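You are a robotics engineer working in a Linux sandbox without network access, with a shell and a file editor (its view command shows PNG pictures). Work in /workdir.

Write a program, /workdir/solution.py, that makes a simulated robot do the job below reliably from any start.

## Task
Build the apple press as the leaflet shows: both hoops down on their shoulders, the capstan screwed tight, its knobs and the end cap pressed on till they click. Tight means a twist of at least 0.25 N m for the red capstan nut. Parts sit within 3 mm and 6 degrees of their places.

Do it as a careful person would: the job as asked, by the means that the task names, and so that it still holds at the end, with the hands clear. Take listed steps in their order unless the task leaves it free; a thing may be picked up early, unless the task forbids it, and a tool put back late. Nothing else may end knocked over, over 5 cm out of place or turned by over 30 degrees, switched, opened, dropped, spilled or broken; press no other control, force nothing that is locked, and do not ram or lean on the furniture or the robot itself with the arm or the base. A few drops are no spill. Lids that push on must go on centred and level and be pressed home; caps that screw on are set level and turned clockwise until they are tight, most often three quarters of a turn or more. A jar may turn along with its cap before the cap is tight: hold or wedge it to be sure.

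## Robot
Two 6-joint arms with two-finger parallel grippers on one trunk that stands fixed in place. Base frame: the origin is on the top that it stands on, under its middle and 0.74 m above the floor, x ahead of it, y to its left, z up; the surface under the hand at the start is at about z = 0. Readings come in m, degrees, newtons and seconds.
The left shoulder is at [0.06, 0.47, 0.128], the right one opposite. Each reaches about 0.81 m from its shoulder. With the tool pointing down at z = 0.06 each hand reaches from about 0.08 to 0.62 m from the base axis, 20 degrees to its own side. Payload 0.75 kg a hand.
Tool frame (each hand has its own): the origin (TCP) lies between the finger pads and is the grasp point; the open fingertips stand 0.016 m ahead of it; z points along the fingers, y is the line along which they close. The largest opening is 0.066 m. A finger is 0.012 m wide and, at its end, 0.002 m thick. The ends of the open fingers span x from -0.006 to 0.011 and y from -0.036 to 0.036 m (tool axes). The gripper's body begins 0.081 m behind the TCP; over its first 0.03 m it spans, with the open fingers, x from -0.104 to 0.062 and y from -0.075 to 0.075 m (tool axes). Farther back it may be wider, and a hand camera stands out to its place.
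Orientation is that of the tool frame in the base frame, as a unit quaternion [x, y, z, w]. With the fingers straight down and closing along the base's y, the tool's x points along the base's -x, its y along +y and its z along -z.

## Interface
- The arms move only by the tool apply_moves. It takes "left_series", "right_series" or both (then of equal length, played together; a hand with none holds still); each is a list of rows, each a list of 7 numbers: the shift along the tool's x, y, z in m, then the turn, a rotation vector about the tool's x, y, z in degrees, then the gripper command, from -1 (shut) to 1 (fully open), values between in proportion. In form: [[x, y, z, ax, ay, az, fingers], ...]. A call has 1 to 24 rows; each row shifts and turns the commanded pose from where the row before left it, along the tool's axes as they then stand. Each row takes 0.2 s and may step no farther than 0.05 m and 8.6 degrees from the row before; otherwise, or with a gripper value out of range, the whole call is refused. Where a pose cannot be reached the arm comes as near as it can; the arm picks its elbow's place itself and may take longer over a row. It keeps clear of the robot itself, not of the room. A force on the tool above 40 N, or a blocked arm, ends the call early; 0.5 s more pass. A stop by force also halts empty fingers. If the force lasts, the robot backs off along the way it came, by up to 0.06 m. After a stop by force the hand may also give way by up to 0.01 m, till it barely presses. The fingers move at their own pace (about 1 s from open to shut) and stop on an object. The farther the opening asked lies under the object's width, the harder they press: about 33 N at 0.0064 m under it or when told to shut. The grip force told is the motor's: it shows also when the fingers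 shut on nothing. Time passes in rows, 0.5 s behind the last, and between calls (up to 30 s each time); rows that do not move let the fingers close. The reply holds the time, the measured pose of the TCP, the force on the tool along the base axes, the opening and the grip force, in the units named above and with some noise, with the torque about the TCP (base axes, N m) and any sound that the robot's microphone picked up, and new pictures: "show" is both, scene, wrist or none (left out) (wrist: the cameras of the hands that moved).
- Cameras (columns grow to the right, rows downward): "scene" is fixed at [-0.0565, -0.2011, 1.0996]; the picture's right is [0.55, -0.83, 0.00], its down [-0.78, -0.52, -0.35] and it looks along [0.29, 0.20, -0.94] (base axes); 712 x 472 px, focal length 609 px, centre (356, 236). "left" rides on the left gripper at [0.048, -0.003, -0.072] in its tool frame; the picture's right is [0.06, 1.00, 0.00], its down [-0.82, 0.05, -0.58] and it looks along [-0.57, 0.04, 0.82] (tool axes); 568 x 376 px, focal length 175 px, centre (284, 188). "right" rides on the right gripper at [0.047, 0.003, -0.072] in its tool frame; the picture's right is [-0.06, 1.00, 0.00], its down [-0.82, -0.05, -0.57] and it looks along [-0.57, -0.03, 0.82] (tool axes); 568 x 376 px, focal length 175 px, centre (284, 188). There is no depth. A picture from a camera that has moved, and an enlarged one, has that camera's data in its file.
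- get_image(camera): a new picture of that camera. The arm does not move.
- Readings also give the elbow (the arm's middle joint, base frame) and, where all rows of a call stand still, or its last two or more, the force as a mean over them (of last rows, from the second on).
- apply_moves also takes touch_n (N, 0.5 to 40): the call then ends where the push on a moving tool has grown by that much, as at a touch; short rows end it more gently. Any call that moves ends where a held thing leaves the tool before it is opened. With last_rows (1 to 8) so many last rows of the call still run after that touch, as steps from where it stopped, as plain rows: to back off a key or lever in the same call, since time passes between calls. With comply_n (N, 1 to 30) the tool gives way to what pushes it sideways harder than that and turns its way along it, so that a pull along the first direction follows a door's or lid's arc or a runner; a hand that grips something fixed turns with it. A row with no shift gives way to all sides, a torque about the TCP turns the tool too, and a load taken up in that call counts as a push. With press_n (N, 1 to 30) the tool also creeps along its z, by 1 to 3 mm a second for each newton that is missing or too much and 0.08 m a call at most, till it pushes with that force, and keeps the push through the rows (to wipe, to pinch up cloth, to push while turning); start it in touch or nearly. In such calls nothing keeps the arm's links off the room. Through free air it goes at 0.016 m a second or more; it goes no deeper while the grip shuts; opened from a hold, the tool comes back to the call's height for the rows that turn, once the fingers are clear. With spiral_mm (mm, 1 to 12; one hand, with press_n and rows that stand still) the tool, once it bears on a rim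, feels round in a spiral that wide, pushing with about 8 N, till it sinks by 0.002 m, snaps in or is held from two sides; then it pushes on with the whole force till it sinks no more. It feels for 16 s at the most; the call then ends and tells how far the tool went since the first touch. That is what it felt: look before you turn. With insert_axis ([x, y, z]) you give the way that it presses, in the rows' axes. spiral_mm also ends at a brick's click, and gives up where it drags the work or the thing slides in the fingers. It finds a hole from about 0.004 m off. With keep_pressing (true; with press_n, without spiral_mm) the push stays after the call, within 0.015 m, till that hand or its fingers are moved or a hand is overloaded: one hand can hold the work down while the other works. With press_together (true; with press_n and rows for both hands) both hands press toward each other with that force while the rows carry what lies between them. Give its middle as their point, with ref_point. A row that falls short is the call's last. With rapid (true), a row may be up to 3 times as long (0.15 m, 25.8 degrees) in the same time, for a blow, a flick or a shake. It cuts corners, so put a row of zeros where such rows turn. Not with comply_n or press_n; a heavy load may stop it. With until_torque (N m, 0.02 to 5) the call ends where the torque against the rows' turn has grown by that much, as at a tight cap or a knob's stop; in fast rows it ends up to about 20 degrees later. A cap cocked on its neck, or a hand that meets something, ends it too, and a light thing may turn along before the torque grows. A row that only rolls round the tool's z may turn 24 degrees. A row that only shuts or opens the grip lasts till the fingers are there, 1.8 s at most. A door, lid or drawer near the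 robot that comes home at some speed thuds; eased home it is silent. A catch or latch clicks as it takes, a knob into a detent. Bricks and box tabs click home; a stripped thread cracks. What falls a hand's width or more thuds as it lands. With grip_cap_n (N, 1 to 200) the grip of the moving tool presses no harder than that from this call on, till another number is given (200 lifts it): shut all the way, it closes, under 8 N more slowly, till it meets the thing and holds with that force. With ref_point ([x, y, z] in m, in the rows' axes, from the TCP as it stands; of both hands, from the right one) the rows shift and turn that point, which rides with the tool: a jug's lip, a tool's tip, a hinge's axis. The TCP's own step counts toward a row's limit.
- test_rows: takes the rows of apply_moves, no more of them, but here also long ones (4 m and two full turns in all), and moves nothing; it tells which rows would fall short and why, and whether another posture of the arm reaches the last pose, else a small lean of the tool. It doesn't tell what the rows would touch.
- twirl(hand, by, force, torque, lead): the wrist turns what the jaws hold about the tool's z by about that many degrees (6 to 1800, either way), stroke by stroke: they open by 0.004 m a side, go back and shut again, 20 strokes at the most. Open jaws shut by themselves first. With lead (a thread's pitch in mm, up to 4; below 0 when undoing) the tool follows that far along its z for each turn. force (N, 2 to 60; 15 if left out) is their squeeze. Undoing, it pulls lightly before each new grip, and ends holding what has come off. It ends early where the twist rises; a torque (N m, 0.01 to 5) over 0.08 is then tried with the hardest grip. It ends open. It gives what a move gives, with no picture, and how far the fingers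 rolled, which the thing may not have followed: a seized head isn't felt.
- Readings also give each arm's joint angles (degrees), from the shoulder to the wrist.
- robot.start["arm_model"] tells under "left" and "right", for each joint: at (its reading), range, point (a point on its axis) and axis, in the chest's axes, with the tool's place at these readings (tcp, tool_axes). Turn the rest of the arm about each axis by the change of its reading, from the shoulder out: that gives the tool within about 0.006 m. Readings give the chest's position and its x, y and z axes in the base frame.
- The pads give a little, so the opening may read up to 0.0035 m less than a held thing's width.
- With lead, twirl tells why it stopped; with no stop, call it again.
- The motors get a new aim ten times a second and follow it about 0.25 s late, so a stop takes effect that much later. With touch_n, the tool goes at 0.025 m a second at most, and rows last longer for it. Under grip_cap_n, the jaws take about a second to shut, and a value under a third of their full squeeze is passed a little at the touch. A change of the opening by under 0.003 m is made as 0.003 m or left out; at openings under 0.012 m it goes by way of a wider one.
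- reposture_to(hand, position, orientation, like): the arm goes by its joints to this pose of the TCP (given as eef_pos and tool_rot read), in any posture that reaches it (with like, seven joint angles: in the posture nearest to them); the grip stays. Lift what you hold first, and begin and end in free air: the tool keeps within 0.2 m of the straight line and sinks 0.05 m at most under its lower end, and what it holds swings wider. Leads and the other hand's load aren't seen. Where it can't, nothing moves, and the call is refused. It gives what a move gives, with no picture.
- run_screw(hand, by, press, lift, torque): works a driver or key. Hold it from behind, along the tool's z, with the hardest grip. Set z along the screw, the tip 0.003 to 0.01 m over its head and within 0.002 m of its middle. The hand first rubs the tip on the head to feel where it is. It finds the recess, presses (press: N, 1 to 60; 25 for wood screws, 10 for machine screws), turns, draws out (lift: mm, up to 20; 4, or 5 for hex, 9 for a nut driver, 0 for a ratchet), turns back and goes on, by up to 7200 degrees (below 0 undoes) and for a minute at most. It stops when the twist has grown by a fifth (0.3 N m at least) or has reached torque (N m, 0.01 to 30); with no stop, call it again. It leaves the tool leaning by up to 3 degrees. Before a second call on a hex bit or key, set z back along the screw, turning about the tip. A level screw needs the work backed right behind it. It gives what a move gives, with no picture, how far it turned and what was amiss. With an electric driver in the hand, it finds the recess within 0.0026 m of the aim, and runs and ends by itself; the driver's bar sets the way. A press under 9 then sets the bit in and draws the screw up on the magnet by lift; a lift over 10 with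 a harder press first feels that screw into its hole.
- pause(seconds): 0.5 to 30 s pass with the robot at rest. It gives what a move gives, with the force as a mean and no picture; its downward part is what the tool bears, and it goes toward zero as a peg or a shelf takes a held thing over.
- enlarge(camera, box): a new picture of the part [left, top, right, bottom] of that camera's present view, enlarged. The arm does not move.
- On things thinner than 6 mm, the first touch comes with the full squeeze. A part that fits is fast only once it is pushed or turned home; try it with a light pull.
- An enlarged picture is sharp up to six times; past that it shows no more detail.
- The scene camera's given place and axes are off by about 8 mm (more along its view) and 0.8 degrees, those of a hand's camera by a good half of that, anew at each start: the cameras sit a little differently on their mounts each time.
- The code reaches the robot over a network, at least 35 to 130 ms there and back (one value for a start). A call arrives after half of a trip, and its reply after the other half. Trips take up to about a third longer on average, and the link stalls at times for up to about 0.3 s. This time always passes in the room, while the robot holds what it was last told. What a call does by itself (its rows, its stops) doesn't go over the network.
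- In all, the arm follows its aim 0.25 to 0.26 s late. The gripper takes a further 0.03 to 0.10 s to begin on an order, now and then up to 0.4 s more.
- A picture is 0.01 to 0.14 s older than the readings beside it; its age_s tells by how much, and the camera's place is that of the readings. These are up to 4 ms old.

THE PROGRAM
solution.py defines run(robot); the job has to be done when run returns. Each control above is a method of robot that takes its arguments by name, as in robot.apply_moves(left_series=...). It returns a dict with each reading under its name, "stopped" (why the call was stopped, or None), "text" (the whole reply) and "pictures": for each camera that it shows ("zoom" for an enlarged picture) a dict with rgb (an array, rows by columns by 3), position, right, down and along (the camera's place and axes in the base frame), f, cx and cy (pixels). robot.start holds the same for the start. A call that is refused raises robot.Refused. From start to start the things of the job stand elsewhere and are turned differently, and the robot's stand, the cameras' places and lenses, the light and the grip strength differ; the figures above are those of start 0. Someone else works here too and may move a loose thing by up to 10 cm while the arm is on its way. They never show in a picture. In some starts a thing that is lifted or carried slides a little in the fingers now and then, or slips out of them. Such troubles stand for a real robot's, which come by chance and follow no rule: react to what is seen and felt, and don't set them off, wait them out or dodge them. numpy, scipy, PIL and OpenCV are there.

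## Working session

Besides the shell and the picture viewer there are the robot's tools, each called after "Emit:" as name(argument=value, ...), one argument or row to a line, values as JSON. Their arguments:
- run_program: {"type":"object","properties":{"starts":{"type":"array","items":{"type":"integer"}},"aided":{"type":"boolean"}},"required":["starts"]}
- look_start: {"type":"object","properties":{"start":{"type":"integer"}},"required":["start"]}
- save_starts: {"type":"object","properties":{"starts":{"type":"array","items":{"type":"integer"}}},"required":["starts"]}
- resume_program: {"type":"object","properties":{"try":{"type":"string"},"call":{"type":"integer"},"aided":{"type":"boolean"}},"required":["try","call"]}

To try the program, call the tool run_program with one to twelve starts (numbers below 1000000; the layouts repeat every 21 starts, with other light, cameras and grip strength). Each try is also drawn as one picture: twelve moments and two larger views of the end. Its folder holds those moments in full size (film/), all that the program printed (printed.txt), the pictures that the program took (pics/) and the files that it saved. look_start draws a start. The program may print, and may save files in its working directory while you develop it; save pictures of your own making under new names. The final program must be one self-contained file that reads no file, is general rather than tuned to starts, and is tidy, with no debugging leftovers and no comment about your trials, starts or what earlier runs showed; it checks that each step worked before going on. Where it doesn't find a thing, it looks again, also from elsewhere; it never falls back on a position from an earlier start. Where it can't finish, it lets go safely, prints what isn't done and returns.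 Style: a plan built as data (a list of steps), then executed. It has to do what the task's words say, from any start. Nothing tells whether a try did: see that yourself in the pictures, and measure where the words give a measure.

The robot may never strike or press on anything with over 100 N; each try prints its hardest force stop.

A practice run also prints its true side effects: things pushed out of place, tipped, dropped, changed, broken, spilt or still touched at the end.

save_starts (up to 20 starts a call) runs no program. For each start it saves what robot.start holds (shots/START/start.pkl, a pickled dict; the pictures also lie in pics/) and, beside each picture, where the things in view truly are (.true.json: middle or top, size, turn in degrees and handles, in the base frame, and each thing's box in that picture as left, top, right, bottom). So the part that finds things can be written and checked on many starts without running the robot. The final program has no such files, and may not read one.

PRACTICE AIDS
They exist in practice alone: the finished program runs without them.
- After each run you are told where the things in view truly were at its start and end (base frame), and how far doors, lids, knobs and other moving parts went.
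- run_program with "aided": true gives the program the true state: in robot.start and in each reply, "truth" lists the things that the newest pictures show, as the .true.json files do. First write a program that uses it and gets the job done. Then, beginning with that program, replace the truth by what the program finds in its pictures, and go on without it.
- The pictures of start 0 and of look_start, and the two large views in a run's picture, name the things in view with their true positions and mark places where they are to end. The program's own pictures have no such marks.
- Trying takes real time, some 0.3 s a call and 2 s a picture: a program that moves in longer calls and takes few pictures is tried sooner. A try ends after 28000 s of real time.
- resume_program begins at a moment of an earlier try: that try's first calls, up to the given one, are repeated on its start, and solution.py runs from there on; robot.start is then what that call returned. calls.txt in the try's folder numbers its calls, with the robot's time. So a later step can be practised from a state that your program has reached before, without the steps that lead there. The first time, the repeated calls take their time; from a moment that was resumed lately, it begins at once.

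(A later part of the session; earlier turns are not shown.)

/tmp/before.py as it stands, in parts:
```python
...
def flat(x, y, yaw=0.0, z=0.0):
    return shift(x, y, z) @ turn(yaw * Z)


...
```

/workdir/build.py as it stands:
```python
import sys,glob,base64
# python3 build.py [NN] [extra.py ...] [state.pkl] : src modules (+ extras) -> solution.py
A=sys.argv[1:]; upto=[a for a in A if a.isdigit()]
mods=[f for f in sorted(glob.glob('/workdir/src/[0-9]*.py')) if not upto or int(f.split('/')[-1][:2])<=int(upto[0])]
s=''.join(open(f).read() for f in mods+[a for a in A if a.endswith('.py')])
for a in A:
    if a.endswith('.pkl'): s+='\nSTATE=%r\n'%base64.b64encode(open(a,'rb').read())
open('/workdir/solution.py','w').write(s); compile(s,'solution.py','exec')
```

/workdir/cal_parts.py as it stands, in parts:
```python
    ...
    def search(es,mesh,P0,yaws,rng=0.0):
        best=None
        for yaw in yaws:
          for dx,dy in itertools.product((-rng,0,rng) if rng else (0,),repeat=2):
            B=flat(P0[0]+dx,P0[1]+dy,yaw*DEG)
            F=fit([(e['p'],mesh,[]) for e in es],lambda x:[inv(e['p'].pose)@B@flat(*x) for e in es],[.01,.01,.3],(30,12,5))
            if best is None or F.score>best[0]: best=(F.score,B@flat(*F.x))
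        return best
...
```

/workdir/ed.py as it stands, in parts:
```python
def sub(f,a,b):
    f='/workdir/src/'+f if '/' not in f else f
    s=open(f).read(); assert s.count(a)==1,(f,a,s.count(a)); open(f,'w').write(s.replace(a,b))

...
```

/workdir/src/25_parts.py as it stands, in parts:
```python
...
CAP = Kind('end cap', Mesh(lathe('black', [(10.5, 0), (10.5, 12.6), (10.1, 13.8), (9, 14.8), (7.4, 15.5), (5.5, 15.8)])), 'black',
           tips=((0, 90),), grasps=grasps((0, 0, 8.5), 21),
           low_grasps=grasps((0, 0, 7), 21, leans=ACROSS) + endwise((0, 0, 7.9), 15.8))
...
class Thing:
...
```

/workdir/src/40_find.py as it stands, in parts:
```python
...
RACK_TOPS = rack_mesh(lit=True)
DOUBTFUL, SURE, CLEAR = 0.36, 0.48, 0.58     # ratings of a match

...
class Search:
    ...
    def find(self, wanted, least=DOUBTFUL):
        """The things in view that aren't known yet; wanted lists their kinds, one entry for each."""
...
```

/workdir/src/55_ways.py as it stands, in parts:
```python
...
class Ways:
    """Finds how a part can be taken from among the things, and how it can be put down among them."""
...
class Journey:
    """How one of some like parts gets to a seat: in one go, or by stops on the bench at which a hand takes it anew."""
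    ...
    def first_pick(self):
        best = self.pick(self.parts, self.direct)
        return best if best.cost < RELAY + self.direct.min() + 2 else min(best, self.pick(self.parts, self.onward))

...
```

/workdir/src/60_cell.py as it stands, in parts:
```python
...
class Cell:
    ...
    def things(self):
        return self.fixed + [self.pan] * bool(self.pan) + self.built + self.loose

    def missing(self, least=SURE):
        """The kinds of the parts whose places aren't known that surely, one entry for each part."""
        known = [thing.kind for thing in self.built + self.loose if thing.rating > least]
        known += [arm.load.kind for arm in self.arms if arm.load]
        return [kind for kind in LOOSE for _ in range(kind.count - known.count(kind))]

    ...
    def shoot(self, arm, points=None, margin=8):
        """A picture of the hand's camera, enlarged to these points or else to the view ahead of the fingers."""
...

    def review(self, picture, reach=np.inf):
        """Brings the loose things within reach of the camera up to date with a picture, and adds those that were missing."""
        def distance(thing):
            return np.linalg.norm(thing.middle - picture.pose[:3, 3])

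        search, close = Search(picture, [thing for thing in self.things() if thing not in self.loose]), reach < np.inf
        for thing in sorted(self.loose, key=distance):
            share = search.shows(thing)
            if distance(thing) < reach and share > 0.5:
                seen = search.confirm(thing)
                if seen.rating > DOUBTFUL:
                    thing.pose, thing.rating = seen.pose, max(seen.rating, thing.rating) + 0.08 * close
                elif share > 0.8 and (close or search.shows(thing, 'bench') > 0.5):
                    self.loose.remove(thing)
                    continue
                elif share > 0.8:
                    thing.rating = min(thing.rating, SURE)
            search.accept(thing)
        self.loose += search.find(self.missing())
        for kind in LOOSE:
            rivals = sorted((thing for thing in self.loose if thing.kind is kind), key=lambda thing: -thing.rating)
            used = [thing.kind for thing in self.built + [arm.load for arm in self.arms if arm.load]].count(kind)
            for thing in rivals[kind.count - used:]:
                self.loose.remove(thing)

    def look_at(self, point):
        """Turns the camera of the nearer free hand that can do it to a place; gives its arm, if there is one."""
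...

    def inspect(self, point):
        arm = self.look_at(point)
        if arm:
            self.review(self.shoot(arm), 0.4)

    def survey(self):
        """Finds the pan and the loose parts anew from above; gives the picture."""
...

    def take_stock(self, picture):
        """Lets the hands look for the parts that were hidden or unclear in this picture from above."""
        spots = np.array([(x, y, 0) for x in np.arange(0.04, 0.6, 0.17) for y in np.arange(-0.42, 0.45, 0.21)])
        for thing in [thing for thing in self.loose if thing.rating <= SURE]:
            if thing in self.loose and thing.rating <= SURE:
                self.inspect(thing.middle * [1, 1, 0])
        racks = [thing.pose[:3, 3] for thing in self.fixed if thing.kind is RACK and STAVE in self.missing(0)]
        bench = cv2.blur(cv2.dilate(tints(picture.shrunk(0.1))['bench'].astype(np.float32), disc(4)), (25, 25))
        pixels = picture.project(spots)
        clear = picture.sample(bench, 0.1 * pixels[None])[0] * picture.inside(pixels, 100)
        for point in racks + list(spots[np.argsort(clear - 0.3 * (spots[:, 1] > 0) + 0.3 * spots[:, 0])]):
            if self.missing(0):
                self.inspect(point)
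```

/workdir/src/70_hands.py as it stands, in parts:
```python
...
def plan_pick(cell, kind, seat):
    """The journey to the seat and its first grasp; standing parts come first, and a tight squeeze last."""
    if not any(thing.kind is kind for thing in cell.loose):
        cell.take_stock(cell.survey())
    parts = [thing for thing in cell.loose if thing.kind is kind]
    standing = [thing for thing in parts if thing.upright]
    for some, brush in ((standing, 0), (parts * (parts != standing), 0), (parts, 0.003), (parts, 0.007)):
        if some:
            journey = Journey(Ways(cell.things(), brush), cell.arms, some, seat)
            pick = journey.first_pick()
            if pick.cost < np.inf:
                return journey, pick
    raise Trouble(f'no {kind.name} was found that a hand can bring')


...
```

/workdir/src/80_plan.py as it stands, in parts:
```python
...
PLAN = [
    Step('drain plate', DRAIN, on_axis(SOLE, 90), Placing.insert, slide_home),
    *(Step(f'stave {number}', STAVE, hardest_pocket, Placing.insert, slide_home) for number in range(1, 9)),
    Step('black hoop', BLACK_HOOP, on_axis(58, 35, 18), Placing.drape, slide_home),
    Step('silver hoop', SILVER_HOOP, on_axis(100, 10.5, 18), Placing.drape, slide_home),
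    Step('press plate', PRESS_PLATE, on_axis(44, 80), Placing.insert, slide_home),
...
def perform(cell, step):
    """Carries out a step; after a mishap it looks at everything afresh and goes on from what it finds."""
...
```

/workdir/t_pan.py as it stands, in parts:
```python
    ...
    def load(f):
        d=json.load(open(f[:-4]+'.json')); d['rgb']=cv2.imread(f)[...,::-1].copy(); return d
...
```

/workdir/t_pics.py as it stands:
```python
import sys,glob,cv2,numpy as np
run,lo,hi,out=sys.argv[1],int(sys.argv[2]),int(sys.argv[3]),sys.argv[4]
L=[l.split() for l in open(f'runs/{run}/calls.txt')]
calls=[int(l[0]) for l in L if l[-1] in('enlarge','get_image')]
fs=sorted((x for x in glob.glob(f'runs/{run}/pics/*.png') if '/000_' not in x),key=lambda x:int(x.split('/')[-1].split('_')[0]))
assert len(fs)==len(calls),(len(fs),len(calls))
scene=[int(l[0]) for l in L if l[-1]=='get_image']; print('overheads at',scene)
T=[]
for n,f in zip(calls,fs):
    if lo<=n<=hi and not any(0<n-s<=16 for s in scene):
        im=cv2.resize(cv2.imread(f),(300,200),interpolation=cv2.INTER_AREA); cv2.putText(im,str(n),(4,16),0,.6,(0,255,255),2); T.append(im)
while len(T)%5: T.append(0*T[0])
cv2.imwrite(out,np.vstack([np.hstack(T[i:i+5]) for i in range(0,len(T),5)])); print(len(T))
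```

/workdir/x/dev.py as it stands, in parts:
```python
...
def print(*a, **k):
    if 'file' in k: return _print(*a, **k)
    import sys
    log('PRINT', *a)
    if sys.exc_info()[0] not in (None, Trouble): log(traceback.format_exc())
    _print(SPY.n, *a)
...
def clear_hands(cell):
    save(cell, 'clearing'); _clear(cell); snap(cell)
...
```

View /tmp/c111.png

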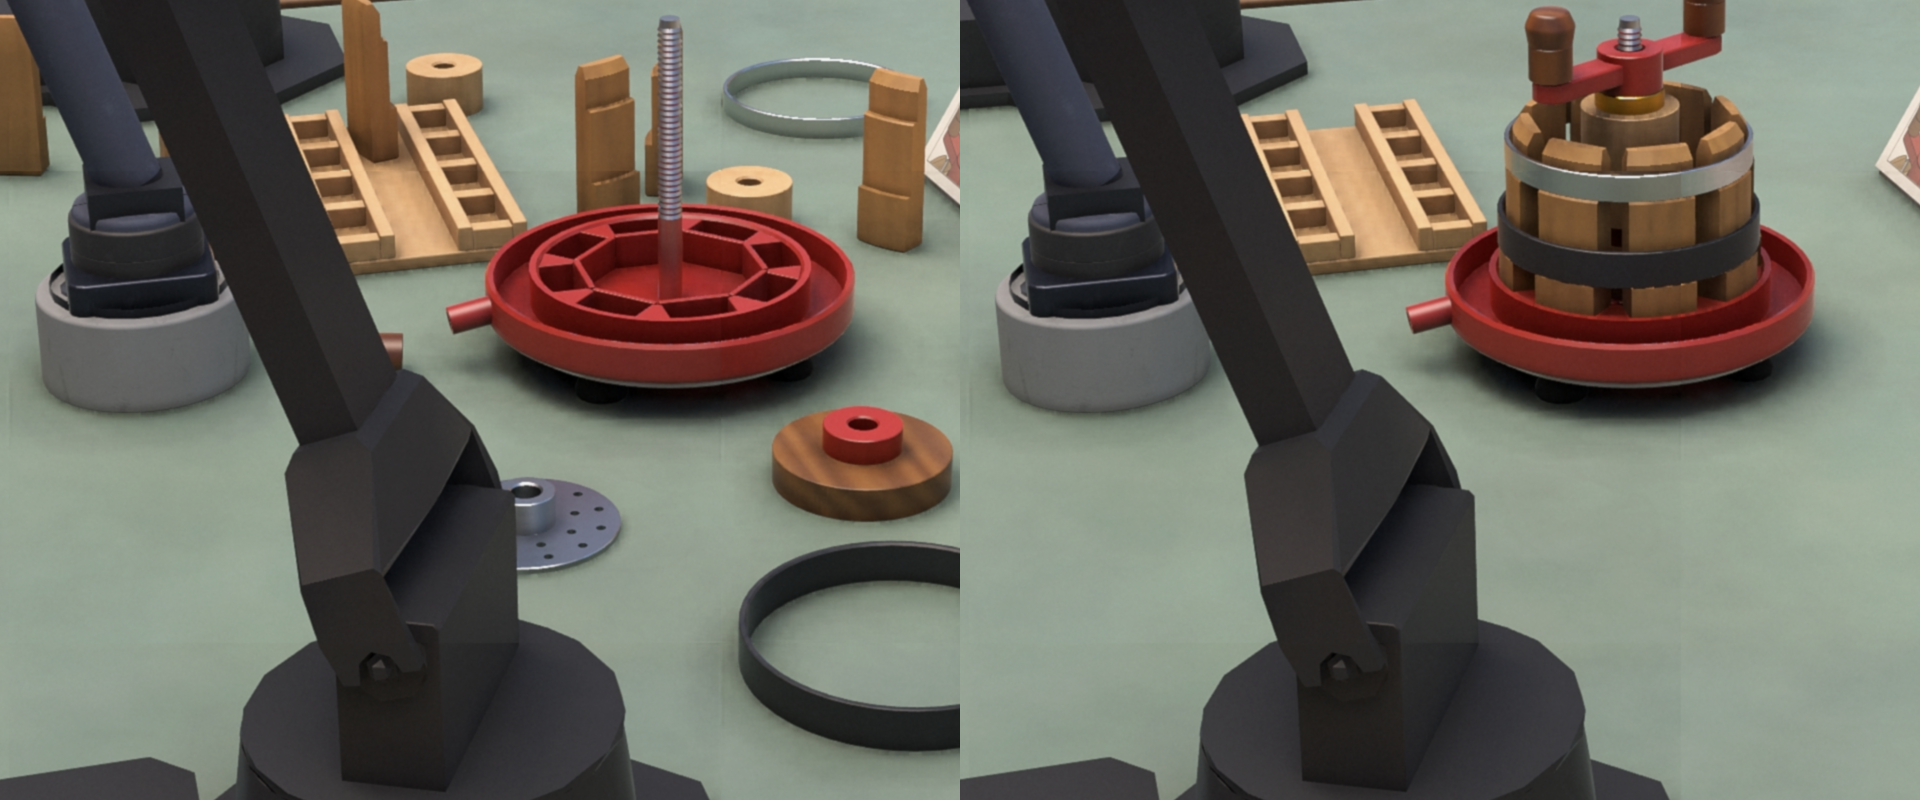

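```bash
cd /workdir && python3 t_pics.py 061_start111 98 116 /tmp/a.png >/dev/null; python3 t_pics.py 061_start111 876 885 /tmp/b.png >/dev/null; python3 t_pics.py 061_start111 903 908 /tmp/c.png > /dev/null; python3 - <<'E'
import cv2,numpy as np,glob,json
ims=[cv2.imread(f'/tmp/{k}.png') for k in 'abc']; w=max(i.shape[1] for i in ims)
cv2.imwrite('/tmp/m.png',np.vstack([np.pad(i,((0,0),(0,w-i.shape[1]),(0,0))) for i in ims]))
P={}
for f in glob.glob('runs/*/pics/000_scene.json')+glob.glob('shots/*/pics/*scene.json'):
    s=f.split('/')[1].split('start')[-1]
    if f.startswith('runs') and s in P: continue
    d=json.load(open(f)); P[s]=(np.round(d['position'],2).tolist(),round(d['along'][2],2),round(d['f']))
v=sorted(P.items(),key=lambda kv:-kv[1][1]); print(len(v)); print(v[:8]); print(v[-3:])
E
```

```text
176
[('111', ([-0.06, -1.2, 0.55], -0.37, 648)), ('1052', ([-0.32, -1.23, 1.21], -0.62, 648)), ('1006', ([-0.09, 0.92, 1.06], -0.71, 648)), ('58', ([-0.22, -0.59, 1.19], -0.81, 648)), ('24', ([-0.2, 0.67, 1.24], -0.82, 648)), ('52', ([-0.0, -0.5, 0.95], -0.85, 563)), ('8', ([-0.13, -0.18, 1.05], -0.89, 648)), ('5', ([-0.28, -0.1, 1.38], -0.9, 648))]
[('1043', ([0.1, 0.03, 1.15], -0.99, 478)), ('1036', ([0.08, 0.13, 1.15], -0.99, 363)), ('76', ([0.11, 0.12, 1.11], -1.0, 462))]
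```

View /tmp/m.png

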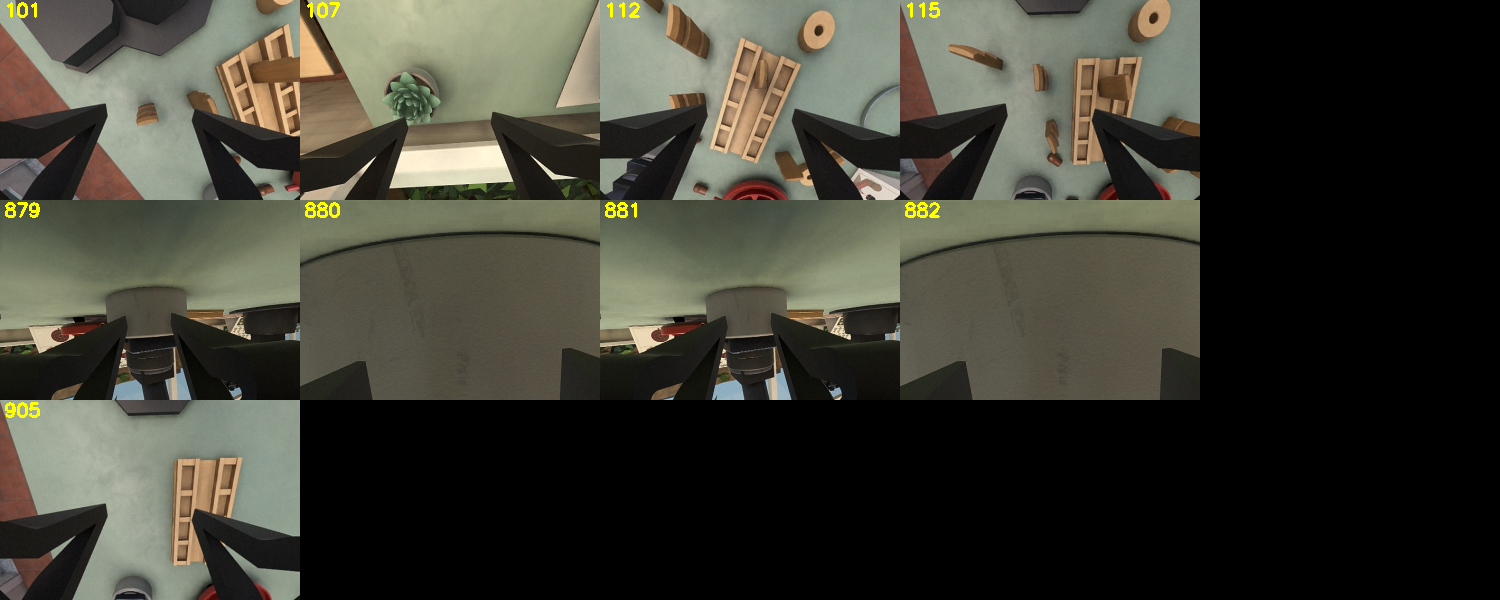

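```bash
cd /workdir; sed -n '/^def take(/,/^def plan_pick/p' src/70_hands.py; grep -n "rating" src/7*.py src/55_ways.py; grep -n "^STAND" -A4 src/25_parts.py; python3 - <<'E'
import glob,re,ast,numpy as np
from collections import defaultdict
D=defaultdict(list)
for d in sorted(glob.glob('/workdir/runs/0[56]*/log.txt')):
    for l in open(d):
        m=re.search(r"review: lost .* new (\[.*\]) moved",l)
        if m:
            for k,r,p in ast.literal_eval(m[1]): D[k].append(r)
for k,v in D.items(): print(k,len(v),np.percentile(v,[0,5,25,50,95]).round(2))
E
```

```text
def take(cell, arm, thing, grasp):
    """Grasps a loose thing and lifts it; tells whether it lay as the grasp was planned for."""
    planned = thing.pose
    arm.fingers = min(grasp.width + APPROACH, WIDEST)
    cell.travel(arm, planned @ grasp.pose @ shift(z=-HOVER))
    for _ in range(2):
        cell.review(cell.shoot(arm), 0.3)
        if thing not in cell.loose or np.linalg.norm(thing.pose[:3, 3] - planned[:3, 3]) > 0.02:
            return False
        picture = cell.shoot(arm, thing.points, 12)
        if not thing.upright and cell.reconsider(picture, thing):
            return False
        if cell.sight(arm, picture, thing) > DOUBTFUL:
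            break
    else:
        cell.loose.remove(thing)
        return False
    if thing.kind.turns == 24 and thing.upright:
        thing.pose = frame(planned[:3, :3], thing.pose[:3, 3])
    close_on(arm, thing, grasp)
    held = inv(arm.tool()) @ thing.pose
    held[1, 3] -= (held @ grasp.pose)[1, 3]
    cell.loose.remove(thing)
    arm.load, arm.source = Thing(thing.kind, held), arm.tool()
    if arm.move(shift(z=LIFT) @ arm.tool(), 0.007):
        raise Trouble(f'the {thing.kind.name} did not come up')
    return True


def held(arm):
    """The grasp as it turned out."""
    return Grasp(inv(arm.load.pose), arm.opening + 0.001)


def plan_pick(cell, kind, seat):
src/72_push.py:7:SHOWN = 0.41        # the least rating of a part that is in the press
src/72_push.py:40:    pose = shift(*carry((seen if seen.rating > DOUBTFUL else part).pose, spot)) @ pose
src/72_push.py:63:    arm = cell.look_at(part.middle) if seen.rating < SURE or hangs(part, seen) else None
src/72_push.py:64:    return max(seen, cell.examine(arm, part, guesses), key=lambda option: option.rating) if arm else seen
src/72_push.py:76:        if seen.rating < SHOWN:
src/75_screw.py:26:    if seen.rating < SHOWN:
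src/75_screw.py:45:        if seen.rating > SURE - 0.03:
src/75_screw.py:85:    if seen.rating < SHOWN:
140:STAND = Kind('stand', stand_mesh(), 'black', turns=1)
141:STAND.skin = guard_mesh().skin(8 * MM)
142-PAN = Kind('pan', pan_mesh(), 'red', turns=1)
143-LEAFLET = Kind('leaflet', Mesh(box('paper', (0, 298), (-210, 210), (0, 1), turn(-59 * DEG * Y))), 'pale', turns=1)
144-RACK = Kind('rack', rack_mesh(), 'wood', turns=2)
145-DRAIN = Kind('drain plate', Mesh(lathe('steel', [(7.4, 0), (40.8, 0), (40.8, 3), (12.8, 3), (12.8, 18), (7.4, 18)], True)),
end cap 48 [0.87 0.87 0.92 0.94 0.96]
stave 396 [0.44 0.59 0.69 0.76 0.85]
washer 52 [0.48 0.56 0.71 0.78 0.84]
block 102 [0.68 0.76 0.78 0.79 0.83]
knob 96 [0.67 0.74 0.78 0.81 0.86]
capstan 50 [0.56 0.69 0.73 0.76 0.8 ]
black hoop 50 [0.59 0.64 0.7  0.76 0.83]
press plate 51 [0.68 0.68 0.75 0.77 0.83]
drain plate 54 [0.37 0.59 0.67 0.7  0.77]
silver hoop 51 [0.38 0.46 0.56 0.65 0.76]
```

```bash
cd /workdir && python3 - <<'E'
from ed import sub
f='src/60_cell.py'
sub('src/40_find.py',"DOUBTFUL, SURE, CLEAR = 0.36, 0.48, 0.58     # ratings of a match","DOUBTFUL, SURE, CLEAR, CERTAIN = 0.36, 0.48, 0.58, 0.7     # ratings of a match")
sub(f,"    def review(self, picture, reach=np.inf):","    def review(self, picture, reach=np.inf, enough=SURE):")
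sub(f,"        self.loose += search.find(self.missing())","        self.loose += search.find(self.missing(enough))")
sub(f,'''    def inspect(self, point):
        arm = self.look_at(point)
        if arm:
            self.review(self.shoot(arm), 0.4)''','''    def inspect(self, point, enough=SURE):
        arm = self.look_at(point)
        if arm:
            self.review(self.shoot(arm), 0.4, enough)''')
sub(f,'''    def take_stock(self, picture):
        """Lets the hands look for the parts that were hidden or unclear in this picture from above."""
''','''    def take_stock(self, picture, sought=None):
        """Lets the hands look for the parts that were hidden or unclear in this picture from above.

        What was taken for a part of the sought kind may be a shadow: it ends the search only if a hand sees it for certain.
        """
        for thing in self.loose:
            if thing.kind is sought:
                thing.rating = DOUBTFUL
''')
sub(f,'''            if self.missing(0):
                self.inspect(point)''','''            if sought in self.missing(CERTAIN):
                self.inspect(point, CERTAIN)
            elif self.missing(0):
                self.inspect(point)''')
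sub('src/70_hands.py','''    if not any(thing.kind is kind for thing in cell.loose):
        cell.take_stock(cell.survey())
    parts = [thing for thing in cell.loose if thing.kind is kind]
    standing = [thing for thing in parts if thing.upright]
    for some, brush in ((standing, 0), (parts * (parts != standing), 0), (parts, 0.003), (parts, 0.007)):
        if some:
            journey = Journey(Ways(cell.things(), brush), cell.arms, some, seat)
            pick = journey.first_pick()
            if pick.cost < np.inf:
                return journey, pick
''','''    for afresh in (False, True):
        if afresh:
            cell.take_stock(cell.survey(), kind)
        parts = [thing for thing in cell.loose if thing.kind is kind]
        standing = [thing for thing in parts if thing.upright]
        for some, brush in ((standing, 0), (parts * (parts != standing), 0), (parts, 0.003), (parts, 0.007)):
            if some:
                journey = Journey(Ways(cell.things(), brush), cell.arms, some, seat)
                pick = journey.first_pick()
                if pick.cost < np.inf:
                    return journey, pick
''')
E
grep -n "^class Kind" -B2 src/25_parts.py; python3 build.py && python3 lint.py
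cat > x/e54.py <<'E'


def experiment(cell):
    show = lambda: [(t.kind.name, round(float(t.rating), 2), (t.middle * 1000).round().tolist()) for t in cell.loose if t.kind is CAP]
    print('after begin', show(), 'missing', [k.name for k in cell.missing()])
    cell.loose = [t for t in cell.loose if t.kind is not CAP] + [Thing(CAP, flat(0.04, 0.42), 0.6)]
    perform(cell, PLAN[-1]); print('cap on', len(cell.built)); clear_hands(cell)
E
python3 build.py x/dev.py x/e54.py
```

```text
120-
121-@dataclass(eq=False)
122:class Kind:
2326 lines; longest [129, 129, 129, 129, 130, 130, 130, 130] 0
```

Emit:
run_program(
  starts=[111,1052,1006],
)

```text
start 111: the program ran to its end; ended at 507 s after 355 calls; force stops 0; side effects: none; picture: runs/062_start111/film.png
truly, at the start (base frame, m): red press pan middle [0.245, -0.04, 0.086], turned -90.0 degrees; oak stave middle [-0.051, 0.302, 0.049], turned -18.0 degrees; oak stave middle [0.04, 0.267, 0.049], turned -88.0 degrees; oak stave middle [0.056, 0.176, 0.049], turned -70.0 degrees; oak stave middle [0.263, 0.12, 0.049], turned -153.0 degrees; oak stave middle [0.308, 0.174, 0.049], turned 66.0 degrees; oak stave middle [0.406, 0.058, 0.049], turned 126.0 degrees; oak stave middle [0.409, -0.113, 0.049], turned -97.0 degrees; steel drain plate middle [0.145, -0.208, 0.009], turned -86.0 degrees; black hoop middle [0.265, -0.355, 0.009], turned 67.0 degrees; silver hoop middle [0.44, 0.287, 0.007], turned 37.0 degrees; wooden press plate middle [0.3, -0.204, 0.014], turned -86.0 degrees; round beech block middle [0.212, 0.349, 0.014], turned 116.0 degrees; round beech block middle [0.338, 0.101, 0.014], turned 140.0 degrees; red capstan nut middle [0.423, -0.338, 0.016], turned 142.0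 degrees; wooden handle knob middle [0.057, 0.1, 0.011], turned -42.0 degrees
truly, at the end (base frame, m): red press pan middle [0.245, -0.04, 0.086], turned -90.0 degrees; oak stave middle [-0.051, 0.302, 0.049], turned -18.0 degrees; oak stave middle [0.263, 0.12, 0.049], turned -153.0 degrees; oak stave middle [0.308, 0.174, 0.049], turned 66.0 degrees; oak stave middle [0.153, 0.254, 0.057], turned -72.0 degrees; oak stave middle [0.406, 0.058, 0.049], turned 126.0 degrees; oak stave middle [0.409, -0.113, 0.049], turned -97.0 degrees; steel drain plate middle [0.145, -0.208, 0.009], turned -86.0 degrees; black hoop middle [0.265, -0.355, 0.009], turned 67.0 degrees; silver hoop middle [0.44, 0.287, 0.007], turned 37.0 degrees; wooden press plate middle [0.3, -0.204, 0.014], turned -86.0 degrees; round beech block middle [0.212, 0.349, 0.014], turned 116.0 degrees; round beech block middle [0.338, 0.101, 0.014], turned 140.0 degrees; red capstan nut middle [0.423, -0.338, 0.016], turned 142.0 degrees; wooden handle knob middle [0.103, -0.035, 0.011], turned -10.0 degrees; black end cap middle [0.255, -0.04, 0.172], turned -69.0 degrees
124 after begin [('end cap', 0.57, [-33.0, -11.0, 11.0])] missing ['stave']
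245 end cap: no end cap was found that a hand can bring
350 cap on 1

start 1052: the program ran to its end; ended at 374 s after 259 calls; force stops 0; side effects: none; picture: runs/062_start1052/film.png
truly, at the start (base frame, m): red press pan middle [0.345, 0.06, 0.086], turned -90.0 degrees; oak stave middle [0.341, 0.466, 0.049], turned -132.0 degrees; oak stave middle [0.423, 0.41, 0.049], turned 31.0 degrees; oak stave middle [0.522, 0.177, 0.049], turned -155.0 degrees; oak stave middle [0.191, 0.078, 0.049], turned -27.0 degrees; oak stave middle [0.061, 0.222, 0.049], turned 118.0 degrees; oak stave middle [0.218, 0.498, 0.049], turned 41.0 degrees; oak stave middle [0.09, 0.0, 0.049], turned 117.0 degrees; oak stave middle [0.357, 0.342, 0.049], turned -179.0 degrees; steel drain plate middle [0.217, -0.116, 0.009], turned -72.0 degrees; black hoop middle [0.307, -0.354, 0.009], turned -143.0 degrees; silver hoop middle [0.46, 0.279, 0.007], turned 83.0 degrees; wooden press plate middle [0.375, -0.191, 0.014], turned 109.0 degrees; round beech block middle [0.141, 0.177, 0.014], turned 33.0 degrees; round beech block middle [0.517, 0.002, 0.014], turned -174.0 degrees; brass thrust washer middle [0.333, -0.073, 0.005], turned -32.0 degrees
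truly, at the end (base frame, m): red press pan middle [0.345, 0.06, 0.086], turned -90.0 degrees; oak stave middle [0.341, 0.466, 0.049], turned -132.0 degrees; oak stave middle [0.423, 0.41, 0.049], turned 31.0 degrees; oak stave middle [0.522, 0.177, 0.049], turned -155.0 degrees; oak stave middle [0.191, 0.078, 0.049], turned -27.0 degrees; oak stave middle [0.061, 0.222, 0.049], turned 118.0 degrees; oak stave middle [0.218, 0.498, 0.049], turned 41.0 degrees; oak stave middle [0.09, 0.0, 0.049], turned 117.0 degrees; oak stave middle [0.357, 0.342, 0.049], turned -179.0 degrees; steel drain plate middle [0.217, -0.116, 0.009], turned -72.0 degrees; black hoop middle [0.307, -0.354, 0.009], turned -143.0 degrees; silver hoop middle [0.46, 0.279, 0.007], turned 83.0 degrees; wooden press plate middle [0.375, -0.191, 0.014], turned 109.0 degrees; round beech block middle [0.141, 0.177, 0.014], turned 33.0 degrees; round beech block middle [0.517, 0.002, 0.014], turned -174.0 degrees; brass thrust washer middle [0.333, -0.073, 0.005], turned -32.0 degrees
109 after begin [('end cap', 0.52, [448.0, -361.0, 11.0])] missing []
254 cap on 1

start 1006: the program ran to its end; ended at 331 s after 247 calls; force stops 0; side effects: none; picture: runs/062_start1006/film.png
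truly, at the start (base frame, m): red press pan middle [0.342, -0.041, 0.086], turned -90.0 degrees; oak stave middle [0.139, 0.041, 0.049], turned 29.0 degrees; oak stave middle [0.389, 0.126, 0.049], turned 155.0 degrees; oak stave middle [0.114, -0.005, 0.049], turned 4.0 degrees; oak stave middle [0.501, -0.05, 0.049], turned 130.0 degrees; oak stave middle [0.334, 0.095, 0.049], turned -25.0 degrees; oak stave middle [0.132, 0.181, 0.049], turned -1.0 degrees; oak stave middle [0.311, 0.341, 0.049], turned 113.0 degrees; oak stave middle [0.195, 0.372, 0.049], turned -150.0 degrees; steel drain plate middle [0.232, -0.215, 0.009], turned -72.0 degrees; black hoop middle [0.235, -0.37, 0.009], turned -101.0 degrees; silver hoop middle [0.462, 0.371, 0.007], turned -149.0 degrees; wooden press plate middle [0.351, -0.224, 0.014], turned -106.0 degrees; round beech block middle [0.452, 0.21, 0.014], turned -36.0 degrees; round beech block middle [0.515, 0.031, 0.014], turned 4.0 degrees; brass thrust washer middle [0.095, -0.163, 0.005], turned -145.0 degrees
truly, at the end (base frame, m): red press pan middle [0.342, -0.041, 0.086], turned -90.0 degrees; oak stave middle [0.139, 0.041, 0.049], turned 29.0 degrees; oak stave middle [0.389, 0.126, 0.049], turned 155.0 degrees; oak stave middle [0.114, -0.005, 0.049], turned 4.0 degrees; oak stave middle [0.501, -0.05, 0.049], turned 130.0 degrees; oak stave middle [0.334, 0.095, 0.049], turned -25.0 degrees; oak stave middle [0.311, 0.341, 0.049], turned 113.0 degrees; oak stave middle [0.195, 0.372, 0.049], turned -150.0 degrees; steel drain plate middle [0.232, -0.215, 0.009], turned -72.0 degrees; black hoop middle [0.235, -0.37, 0.009], turned -101.0 degrees; silver hoop middle [0.462, 0.371, 0.007], turned -149.0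 degrees; wooden press plate middle [0.351, -0.224, 0.014], turned -106.0 degrees; round beech block middle [0.452, 0.21, 0.014], turned -36.0 degrees; round beech block middle [0.515, 0.031, 0.014], turned 4.0 degrees; brass thrust washer middle [0.095, -0.163, 0.005], turned -145.0 degrees; red capstan nut middle [0.407, -0.422, 0.016], turned 63.0 degrees
112 after begin [('end cap', 0.49, [390.0, 457.0, 11.0])] missing []
242 cap on 1
```

```bash
cd /workdir && python3 build.py; for s in 111 1052 1006; do echo "== $s"; grep -E "review|TAKE|PRINT|find_fixed|snap|click" runs/062_start$s/log.txt | sed -E 's/moved \[[^]]*\]//' | cut -c1-330; done
```

```text
== 111
97 112s review: lost [] new [('press plate', 0.79, [293.0, -205.0, 14.0]), ('stave', 0.78, [399.0, 55.0, 49.0]), ('stave', 0.74, [403.0, -114.0, 49.0]), ('block', 0.71, [204.0, 340.0, 14.0]), ('stave', 0.71, [256.0, 116.0, 49.0]), ('black hoop', 0.7, [259.0, -354.0, 9.0]), ('stave', 0.7, [145.0, 248.0, 57.0]), ('block', 0.64, [3
101 137s review: lost [] new [('stave', 0.84, [33.0, 265.0, 49.0]), ('knob', 0.4, [214.0, 229.0, 11.0])]  missing ['silver hoop', 'drain plate', 'washer', 'stave', 'stave', 'knob', 'knob', 'end cap']
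107 152s review: lost [('end cap', [660.0, -475.0, 11.0])] new [('end cap', 0.44, [626.0, -542.0, 11.0])]  missing ['silver hoop', 'drain plate', 'washer', 'stave', 'stave', 'knob', 'knob', 'end cap']
112 168s review: lost [('knob', [214.0, 229.0, 11.0])] new [('knob', 0.86, [98.0, -38.0, 11.0]), ('stave', 0.86, [50.0, 174.0, 49.0]), ('knob', 0.41, [186.0, 269.0, 19.0]), ('silver hoop', 0.4, [434.0, 284.0, 7.0])]  missing ['silver hoop', 'drain plate', 'washer', 'stave', 'knob', 'end cap']
115 173s review: lost [('end cap', [626.0, -542.0, 11.0]), ('knob', [186.0, 269.0, 19.0])] new [('knob', 0.86, [51.0, 99.0, 11.0]), ('end cap', 0.57, [-33.0, -11.0, 11.0]), ('stave', 0.38, [334.0, 151.0, 10.0])]  missing ['silver hoop', 'drain plate', 'washer', 'stave']
118 180s review: lost [] new []  missing ['drain plate', 'washer', 'stave']
121 186s review: lost [] new []  missing ['drain plate', 'washer', 'stave']
124 194s review: lost [] new [('washer', 0.81, [93.0, -108.0, 5.0]), ('drain plate', 0.57, [138.0, -207.0, 9.0])]  missing ['stave']
124 194s PRINT after begin [('end cap', 0.57, [-33.0, -11.0, 11.0])] missing ['stave']
143 206s review: lost [] new []  missing ['stave']
146 218s review: lost [('stave', [334.0, 151.0, 10.0])] new [('stave', 0.58, [302.0, 172.0, 49.0])]  missing ['end cap']
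149 223s review: lost [('end cap', [40.0, 420.0, 8.0])] new [('end cap', 0.57, [-39.0, -12.0, 11.0])]  missing []
152 230s review: lost [] new []  missing []
155 236s review: lost [] new []  missing []
158 244s review: lost [('end cap', [-39.0, -12.0, 11.0])] new [('end cap', 0.93, [32.0, -376.0, 8.0])]  missing []
158 244s TAKE right end cap [  31.89 -376.28    0.  ][  0.     0.   105.08] tool z [ 0.17 -0.62 -0.77] w 0.021
164 265s review: lost [] new []  missing []
166 265s review: lost [] new []  missing []
187 274s review: lost [] new []  missing ['end cap']
190 285s review: lost [] new [('end cap', 0.54, [-11.0, -7.0, 11.0])]  missing []
193 292s review: lost [] new []  missing []
196 298s review: lost [] new []  missing []
199 306s review: lost [('end cap', [-11.0, -7.0, 11.0])] new [('end cap', 0.84, [31.0, -378.0, 8.0])]  missing []
199 306s TAKE right end cap [  31.15 -377.52    0.  ][  0.     0.   105.08] tool z [ 0.17 -0.62 -0.77] w 0.021
205 327s review: lost [] new []  missing []
207 327s review: lost [] new []  missing []
228 336s review: lost [] new [('end cap', 0.39, [660.0, -475.0, 11.0])]  missing ['end cap']
231 346s review: lost [('end cap', [660.0, -475.0, 11.0])] new [('end cap', 0.41, [639.0, -165.0, 11.0])]  missing ['end cap']
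236 357s review: lost [('end cap', [639.0, -165.0, 11.0])] new [('end cap', 0.53, [-1.0, -15.0, 8.0])]  missing []
239 364s review: lost [] new []  missing []
242 370s review: lost [] new []  missing []
245 378s review: lost [('end cap', [8.0, -27.0, 8.0])] new [('end cap', 0.88, [52.0, -370.0, 11.0])]  missing []
245 378s PRINT end cap: no end cap was found that a hand can bring
267 394s review: lost [] new []  missing []
284 394s review: lost [] new []  missing []
287 414s review: lost [('end cap', [52.0, -370.0, 11.0])] new [('end cap', 0.86, [65.0, -176.0, 11.0])]  missing []
287 414s TAKE right end cap [  72.89 -175.32   10.53][ 124.27    6.35 -124.27] tool z [ 0.64  0.07 -0.77] w 0.021
290 422s review: lost [('end cap', [65.0, -176.0, 11.0])] new []  missing ['end cap']
310 432s review: lost [] new [('end cap', 0.69, [20.0, -113.0, 8.0])]  missing []
313 441s review: lost [] new []  missing []
313 441s TAKE right end cap [  19.96 -112.79    0.  ][ 0.    0.   62.52] tool z [ 0.  0. -1.] w 0.021
316 447s review: lost [] new []  missing []
348 496s   apply r n=6  p=[257.9 -30.3 195.4] F=[ 0.59  2.2  18.77] T=[-0.19  0.16  0.05] o=5.1 heard: snap
350 500s PRINT cap on 1
== 1052
100 118s review: lost [] new [('stave', 0.86, [57.0, 225.0, 49.0]), ('block', 0.86, [137.0, 181.0, 14.0]), ('stave', 0.85, [208.0, 502.0, 49.0]), ('stave', 0.85, [414.0, 418.0, 49.0]), ('press plate', 0.83, [376.0, -182.0, 14.0]), ('block', 0.81, [515.0, 13.0, 14.0]), ('stave', 0.81, [350.0, 349.0, 49.0]), ('stave', 0.79, [332.0
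103 140s review: lost [] new []  missing ['capstan', 'drain plate', 'washer', 'knob']
106 143s review: lost [] new []  missing ['capstan', 'drain plate', 'washer', 'knob']
109 147s review: lost [] new [('knob', 0.83, [178.0, -4.0, 11.0]), ('capstan', 0.79, [489.0, -268.0, 16.0]), ('washer', 0.79, [332.0, -62.0, 5.0]), ('drain plate', 0.75, [218.0, -107.0, 9.0])]  missing []
109 147s PRINT after begin [('end cap', 0.52, [448.0, -361.0, 11.0])] missing []
128 157s review: lost [] new []  missing ['capstan']
131 167s review: lost [('end cap', [40.0, 420.0, 8.0])] new [('end cap', 0.36, [380.0, -2.0, 8.0])]  missing ['end cap']
136 177s review: lost [('end cap', [380.0, -2.0, 8.0])] new [('end cap', 0.38, [404.0, 144.0, 11.0])]  missing ['end cap']
139 181s review: lost [('end cap', [404.0, 144.0, 11.0])] new [('end cap', 0.47, [680.0, -417.0, 11.0])]  missing ['end cap']
142 186s review: lost [] new []  missing ['end cap']
145 190s review: lost [] new []  missing ['end cap']
148 197s review: lost [('end cap', [680.0, -417.0, 11.0])] new [('end cap', 0.49, [-0.0, -38.0, 11.0])]  missing []
151 203s review: lost [('end cap', [-0.0, -38.0, 11.0])] new [('end cap', 0.5, [417.0, 124.0, 8.0])]  missing []
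154 208s review: lost [('end cap', [417.0, 124.0, 8.0])] new [('end cap', 0.51, [-5.0, -8.0, 8.0])]  missing []
157 214s review: lost [('end cap', [-5.0, -8.0, 8.0])] new [('end cap', 0.76, [504.0, -131.0, 11.0])]  missing []
157 214s TAKE right end cap [ 496.71 -134.82   10.53][-22.94  87.86  22.94] tool z [ 0.  0. -1.] w 0.021
162 228s review: lost [] new []  missing []
164 228s review: lost [] new []  missing []
184 236s review: lost [] new [('end cap', 0.49, [443.0, -383.0, 11.0])]  missing ['capstan']
187 247s review: lost [('end cap', [443.0, -383.0, 11.0])] new []  missing ['end cap']
192 257s review: lost [] new [('end cap', 0.45, [401.0, 145.0, 11.0])]  missing ['end cap']
195 261s review: lost [('end cap', [401.0, 145.0, 11.0])] new [('end cap', 0.45, [698.0, -383.0, 11.0])]  missing ['end cap']
198 265s review: lost [] new []  missing ['end cap']
201 270s review: lost [] new []  missing ['end cap']
204 276s review: lost [('end cap', [698.0, -383.0, 11.0])] new [('end cap', 0.48, [-5.0, 25.0, 11.0])]  missing []
207 282s review: lost [] new []  missing []
210 288s review: lost [('end cap', [-5.0, 25.0, 11.0])] new [('end cap', 0.49, [-14.0, -10.0, 8.0])]  missing []
215 299s review: lost [('end cap', [-14.0, -10.0, 8.0])] new [('end cap', 0.97, [505.0, -135.0, 8.0])]  missing []
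215 299s TAKE right end cap [ 505.26 -135.48    0.  ][ 0.    0.   75.21] tool z [ 0.13  0.48 -0.87] w 0.021
218 305s review: lost [] new []  missing []
252 363s   apply l n=6  p=[357.   67.8 196.9] F=[-0.32  0.23 18.6 ] T=[ 0.18 -0.1   0.01] o=7.1 heard: snap
254 366s PRINT cap on 1
== 1006
100 114s review: lost [] new [('knob', 0.88, [199.0, 34.0, 17.0]), ('stave', 0.87, [195.0, 370.0, 49.0]), ('stave', 0.86, [111.0, -6.0, 49.0]), ('stave', 0.86, [387.0, 124.0, 49.0]), ('press plate', 0.85, [346.0, -224.0, 14.0]), ('washer', 0.85, [91.0, -162.0, 4.0]), ('stave', 0.82, [332.0, 93.0, 49.0]), ('stave', 0.81, [311.0, 
103 127s review: lost [] new [('stave', 0.78, [130.0, 179.0, 49.0]), ('silver hoop', 0.47, [461.0, 366.0, 7.0])]  missing ['silver hoop', 'block']
106 130s review: lost [] new []  missing ['silver hoop', 'block']
109 134s review: lost [] new []  missing ['silver hoop', 'block']
112 140s review: lost [] new [('block', 0.77, [448.0, 207.0, 14.0])]  missing []
112 140s PRINT after begin [('end cap', 0.49, [390.0, 457.0, 11.0])] missing []
131 150s review: lost [] new []  missing []
134 157s review: lost [('end cap', [40.0, 420.0, 8.0])] new [('end cap', 0.39, [302.0, 20.0, 8.0])]  missing ['end cap']
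137 161s review: lost [('end cap', [302.0, 20.0, 8.0])] new [('end cap', 0.65, [-23.0, -13.0, 11.0])]  missing []
140 167s review: lost [] new []  missing []
143 171s review: lost [] new []  missing []
146 176s review: lost [] new []  missing []
149 184s review: lost [] new []  missing []
152 189s review: lost [('end cap', [-23.0, -13.0, 11.0])] new [('end cap', 0.78, [148.0, -97.0, 11.0])]  missing []
152 189s TAKE left end cap [ 152.25 -103.29   10.53][-44.73 -81.71 -44.73] tool z [ 0.09 -0.15 -0.98] w 0.021
155 196s review: lost [] new []  missing []
156 196s TAKE right end cap [ 152.69 -105.02    6.13][-39.89 -64.34 -51.48] tool z [-0.   -0.06 -1.  ] w 0.021
162 214s review: lost [] new []  missing []
164 214s review: lost [] new []  missing []
185 222s review: lost [] new [('end cap', 0.83, [148.0, -99.0, 8.0])]  missing []
188 232s review: lost [('washer', [91.0, -162.0, 4.0])] new []  missing ['washer']
193 244s review: lost [] new []  missing ['washer']
196 247s review: lost [] new []  missing ['washer']
199 252s review: lost [] new []  missing ['washer']
202 255s review: lost [] new []  missing ['washer']
205 260s review: lost [] new [('washer', 0.79, [92.0, -164.0, 5.0])]  missing []
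205 260s TAKE right end cap [149.85 -99.21   0.  ][ 0.    0.   89.52] tool z [ 0.    0.17 -0.98] w 0.021
211 275s review: lost [] new []  missing []
240 320s   apply r n=6  p=[352.2 -33.9 198.7] F=[ 0.57  1.74 22.11] T=[-0.22  0.01 -0.05] o=7.0 heard: snap
242 324s PRINT cap on 1
```

```bash
cd /workdir && sed -n '/^def stand_mesh/,/^@dataclass/p' src/25_parts.py; grep -n "^CAP\b\|^KNOB\b\|^WASHER\b" -A2 src/25_parts.py; sed -n '/^class Kind/,/^STAND/p' src/25_parts.py; python3 - <<'E'
import cv2,glob,numpy as np
ims=[]
for s,ns in ((111,(158,164,165,245,287,290)),(1052,(157,163)),(1006,(137,))):
    for n in ns:
        f=sorted(glob.glob(f'runs/062_start{s}/dbg/{n:04d}_*.jpg'))
        if f: ims.append(cv2.resize(cv2.imread(f[0]),(568,376)))
while len(ims)%3: ims.append(ims[0]*0)
cv2.imwrite('/tmp/fx.png',np.vstack([np.hstack(ims[i:i+3]) for i in range(0,len(ims),3)]))
E
```

```text
def stand_mesh():
    """The robot's fixed parts: the pole in the middle and the feet of both arms."""
    solids = [lathe('steel', [(56, 0), (56, 25), (34, 35), (34, 80)], sides=12),
              lathe('steel', [(27, 0), (32, 680)], pose=shift(3, 0, 60) @ turn(-17.3 * DEG * Y), sides=8)]
    for side in (1, -1):
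        solids.append(lathe('black', [(110, 0), (110, 15), (72, 20), (72, 170)], pose=shift(60, 470 * side), sides=16))
        solids.append(box('black', (-125, 0), (side * 410, side * 530), (0, 65)))
    return Mesh(*solids)


def guard_mesh():
    """The room round those parts that the robot won't let a hand into."""
    solids = [lathe('steel', [(63, 0), (63, 51), (42, 52), (42, 89)], sides=16),
              lathe('steel', [(37, 0), (37, 680)], pose=shift(-5, 0, 60) @ turn(-16 * DEG * Y), sides=12)]
    for side in (1, -1):
        solids.append(lathe('black', [(112, 0), (112, 100), (72, 101), (72, 170)], pose=shift(60, 470 * side), sides=24))
        solids.append(box('black', (-125, 0), (side * 400, side * 540), (0, 75)))
    return Mesh(*solids)


def rack_mesh(lit=False):
    """The rack that the staves came in, or only those faces of it that lie in the light."""
    solids = [box('beech', (-12, 12), (-103, 103), (7, 8)) if lit else box('beech', (-58, 58), (-105, 105), (0, 8))]
    low = 19.9 if lit else 8
    for side in (1, -1):
        solids += [box('beech', side * np.array(xs), (-105, 105), (low, 21.7)) for xs in ((17.2, 24.8), (47.3, 54.9))]
        solids += [box('beech', (side * 24.8, side * 47.3), (y - 4.9, y + 4.9), (low, 20)) for y in range(-100, 101, 50)]
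    return Mesh(*solids)


PAD = np.array([3.3, 0, 11]) * MM       # where the fingertips bear, in the tool's frame
LEANS = np.arange(-60, 61, 10) * DEG
ACROSS = np.r_[-130:-49:10, 50:131:10] * DEG        # leans for a part that lies on its side


@dataclass
157:WASHER = Kind('washer', Mesh(tube('brass', 7.2, 16.6, 0, 9)), 'brass', grasps=grasps((0, 0, 6.5), 33.2))
158-CAPSTAN = Kind('capstan', capstan_mesh(), 'red', turns=2, trim='pale', tips=((90, 0), (90, 7), (90, -7), (137, 0)),
159-               grasps=grasps((0, 0, 13), 31), low_grasps=endwise((32, 0, 11.5), 8.7, (-30, -15, 0, 15, 165, 180, 195, 210))
--
161:KNOB = Kind('knob', Mesh(lathe('walnut', [(4, 14), (4, 0), (10.3, 0), (10.3, 16.8), (11.76, 26.2), (8.8, 32.6), (3.6, 33.9)],
162-                               sides=24)), 'wood', 2, tips=((0, 86.8),),
163-            grasps=grasps((0, 0, 12), 20.6), low_grasps=grasps((0, 0, 12), 20.6, leans=ACROSS) + endwise((0, 0, 17), 33.9))
164:CAP = Kind('end cap', Mesh(lathe('black', [(10.5, 0), (10.5, 12.6), (10.1, 13.8), (9, 14.8), (7.4, 15.5), (5.5, 15.8)])), 'black',
165-           tips=((0, 90),), grasps=grasps((0, 0, 8.5), 21),
166-           low_grasps=grasps((0, 0, 7), 21, leans=ACROSS) + endwise((0, 0, 7.9), 15.8))
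class Kind:
    name: str
    mesh: Mesh
    tint: str
    count: int = 1
    turns: int = 24         # how many turns about its axis leave it the same; 24 stands for round
    trim: str = ''          # the tint of its smaller pieces
    grasps: list = field(default_factory=list)
    tips: tuple = ()        # the turns by which it can lie on its side
    low_grasps: list = field(default_factory=list)      # more grasps for it then

    def __post_init__(self):
        self.rests = [np.eye(4)] + [resting(self.mesh, tip) for tip in self.tips]
        self.height = self.mesh.points[:, 2].max()
        self.skin = self.mesh.skin(2.5 * MM if self.mesh.radius < 0.2 else 8 * MM)
        self.twins = np.array([turn(2 * np.pi * k / self.turns * Z) for k in range(self.turns)])


STAND = Kind('stand', stand_mesh(), 'black', turns=1)
```

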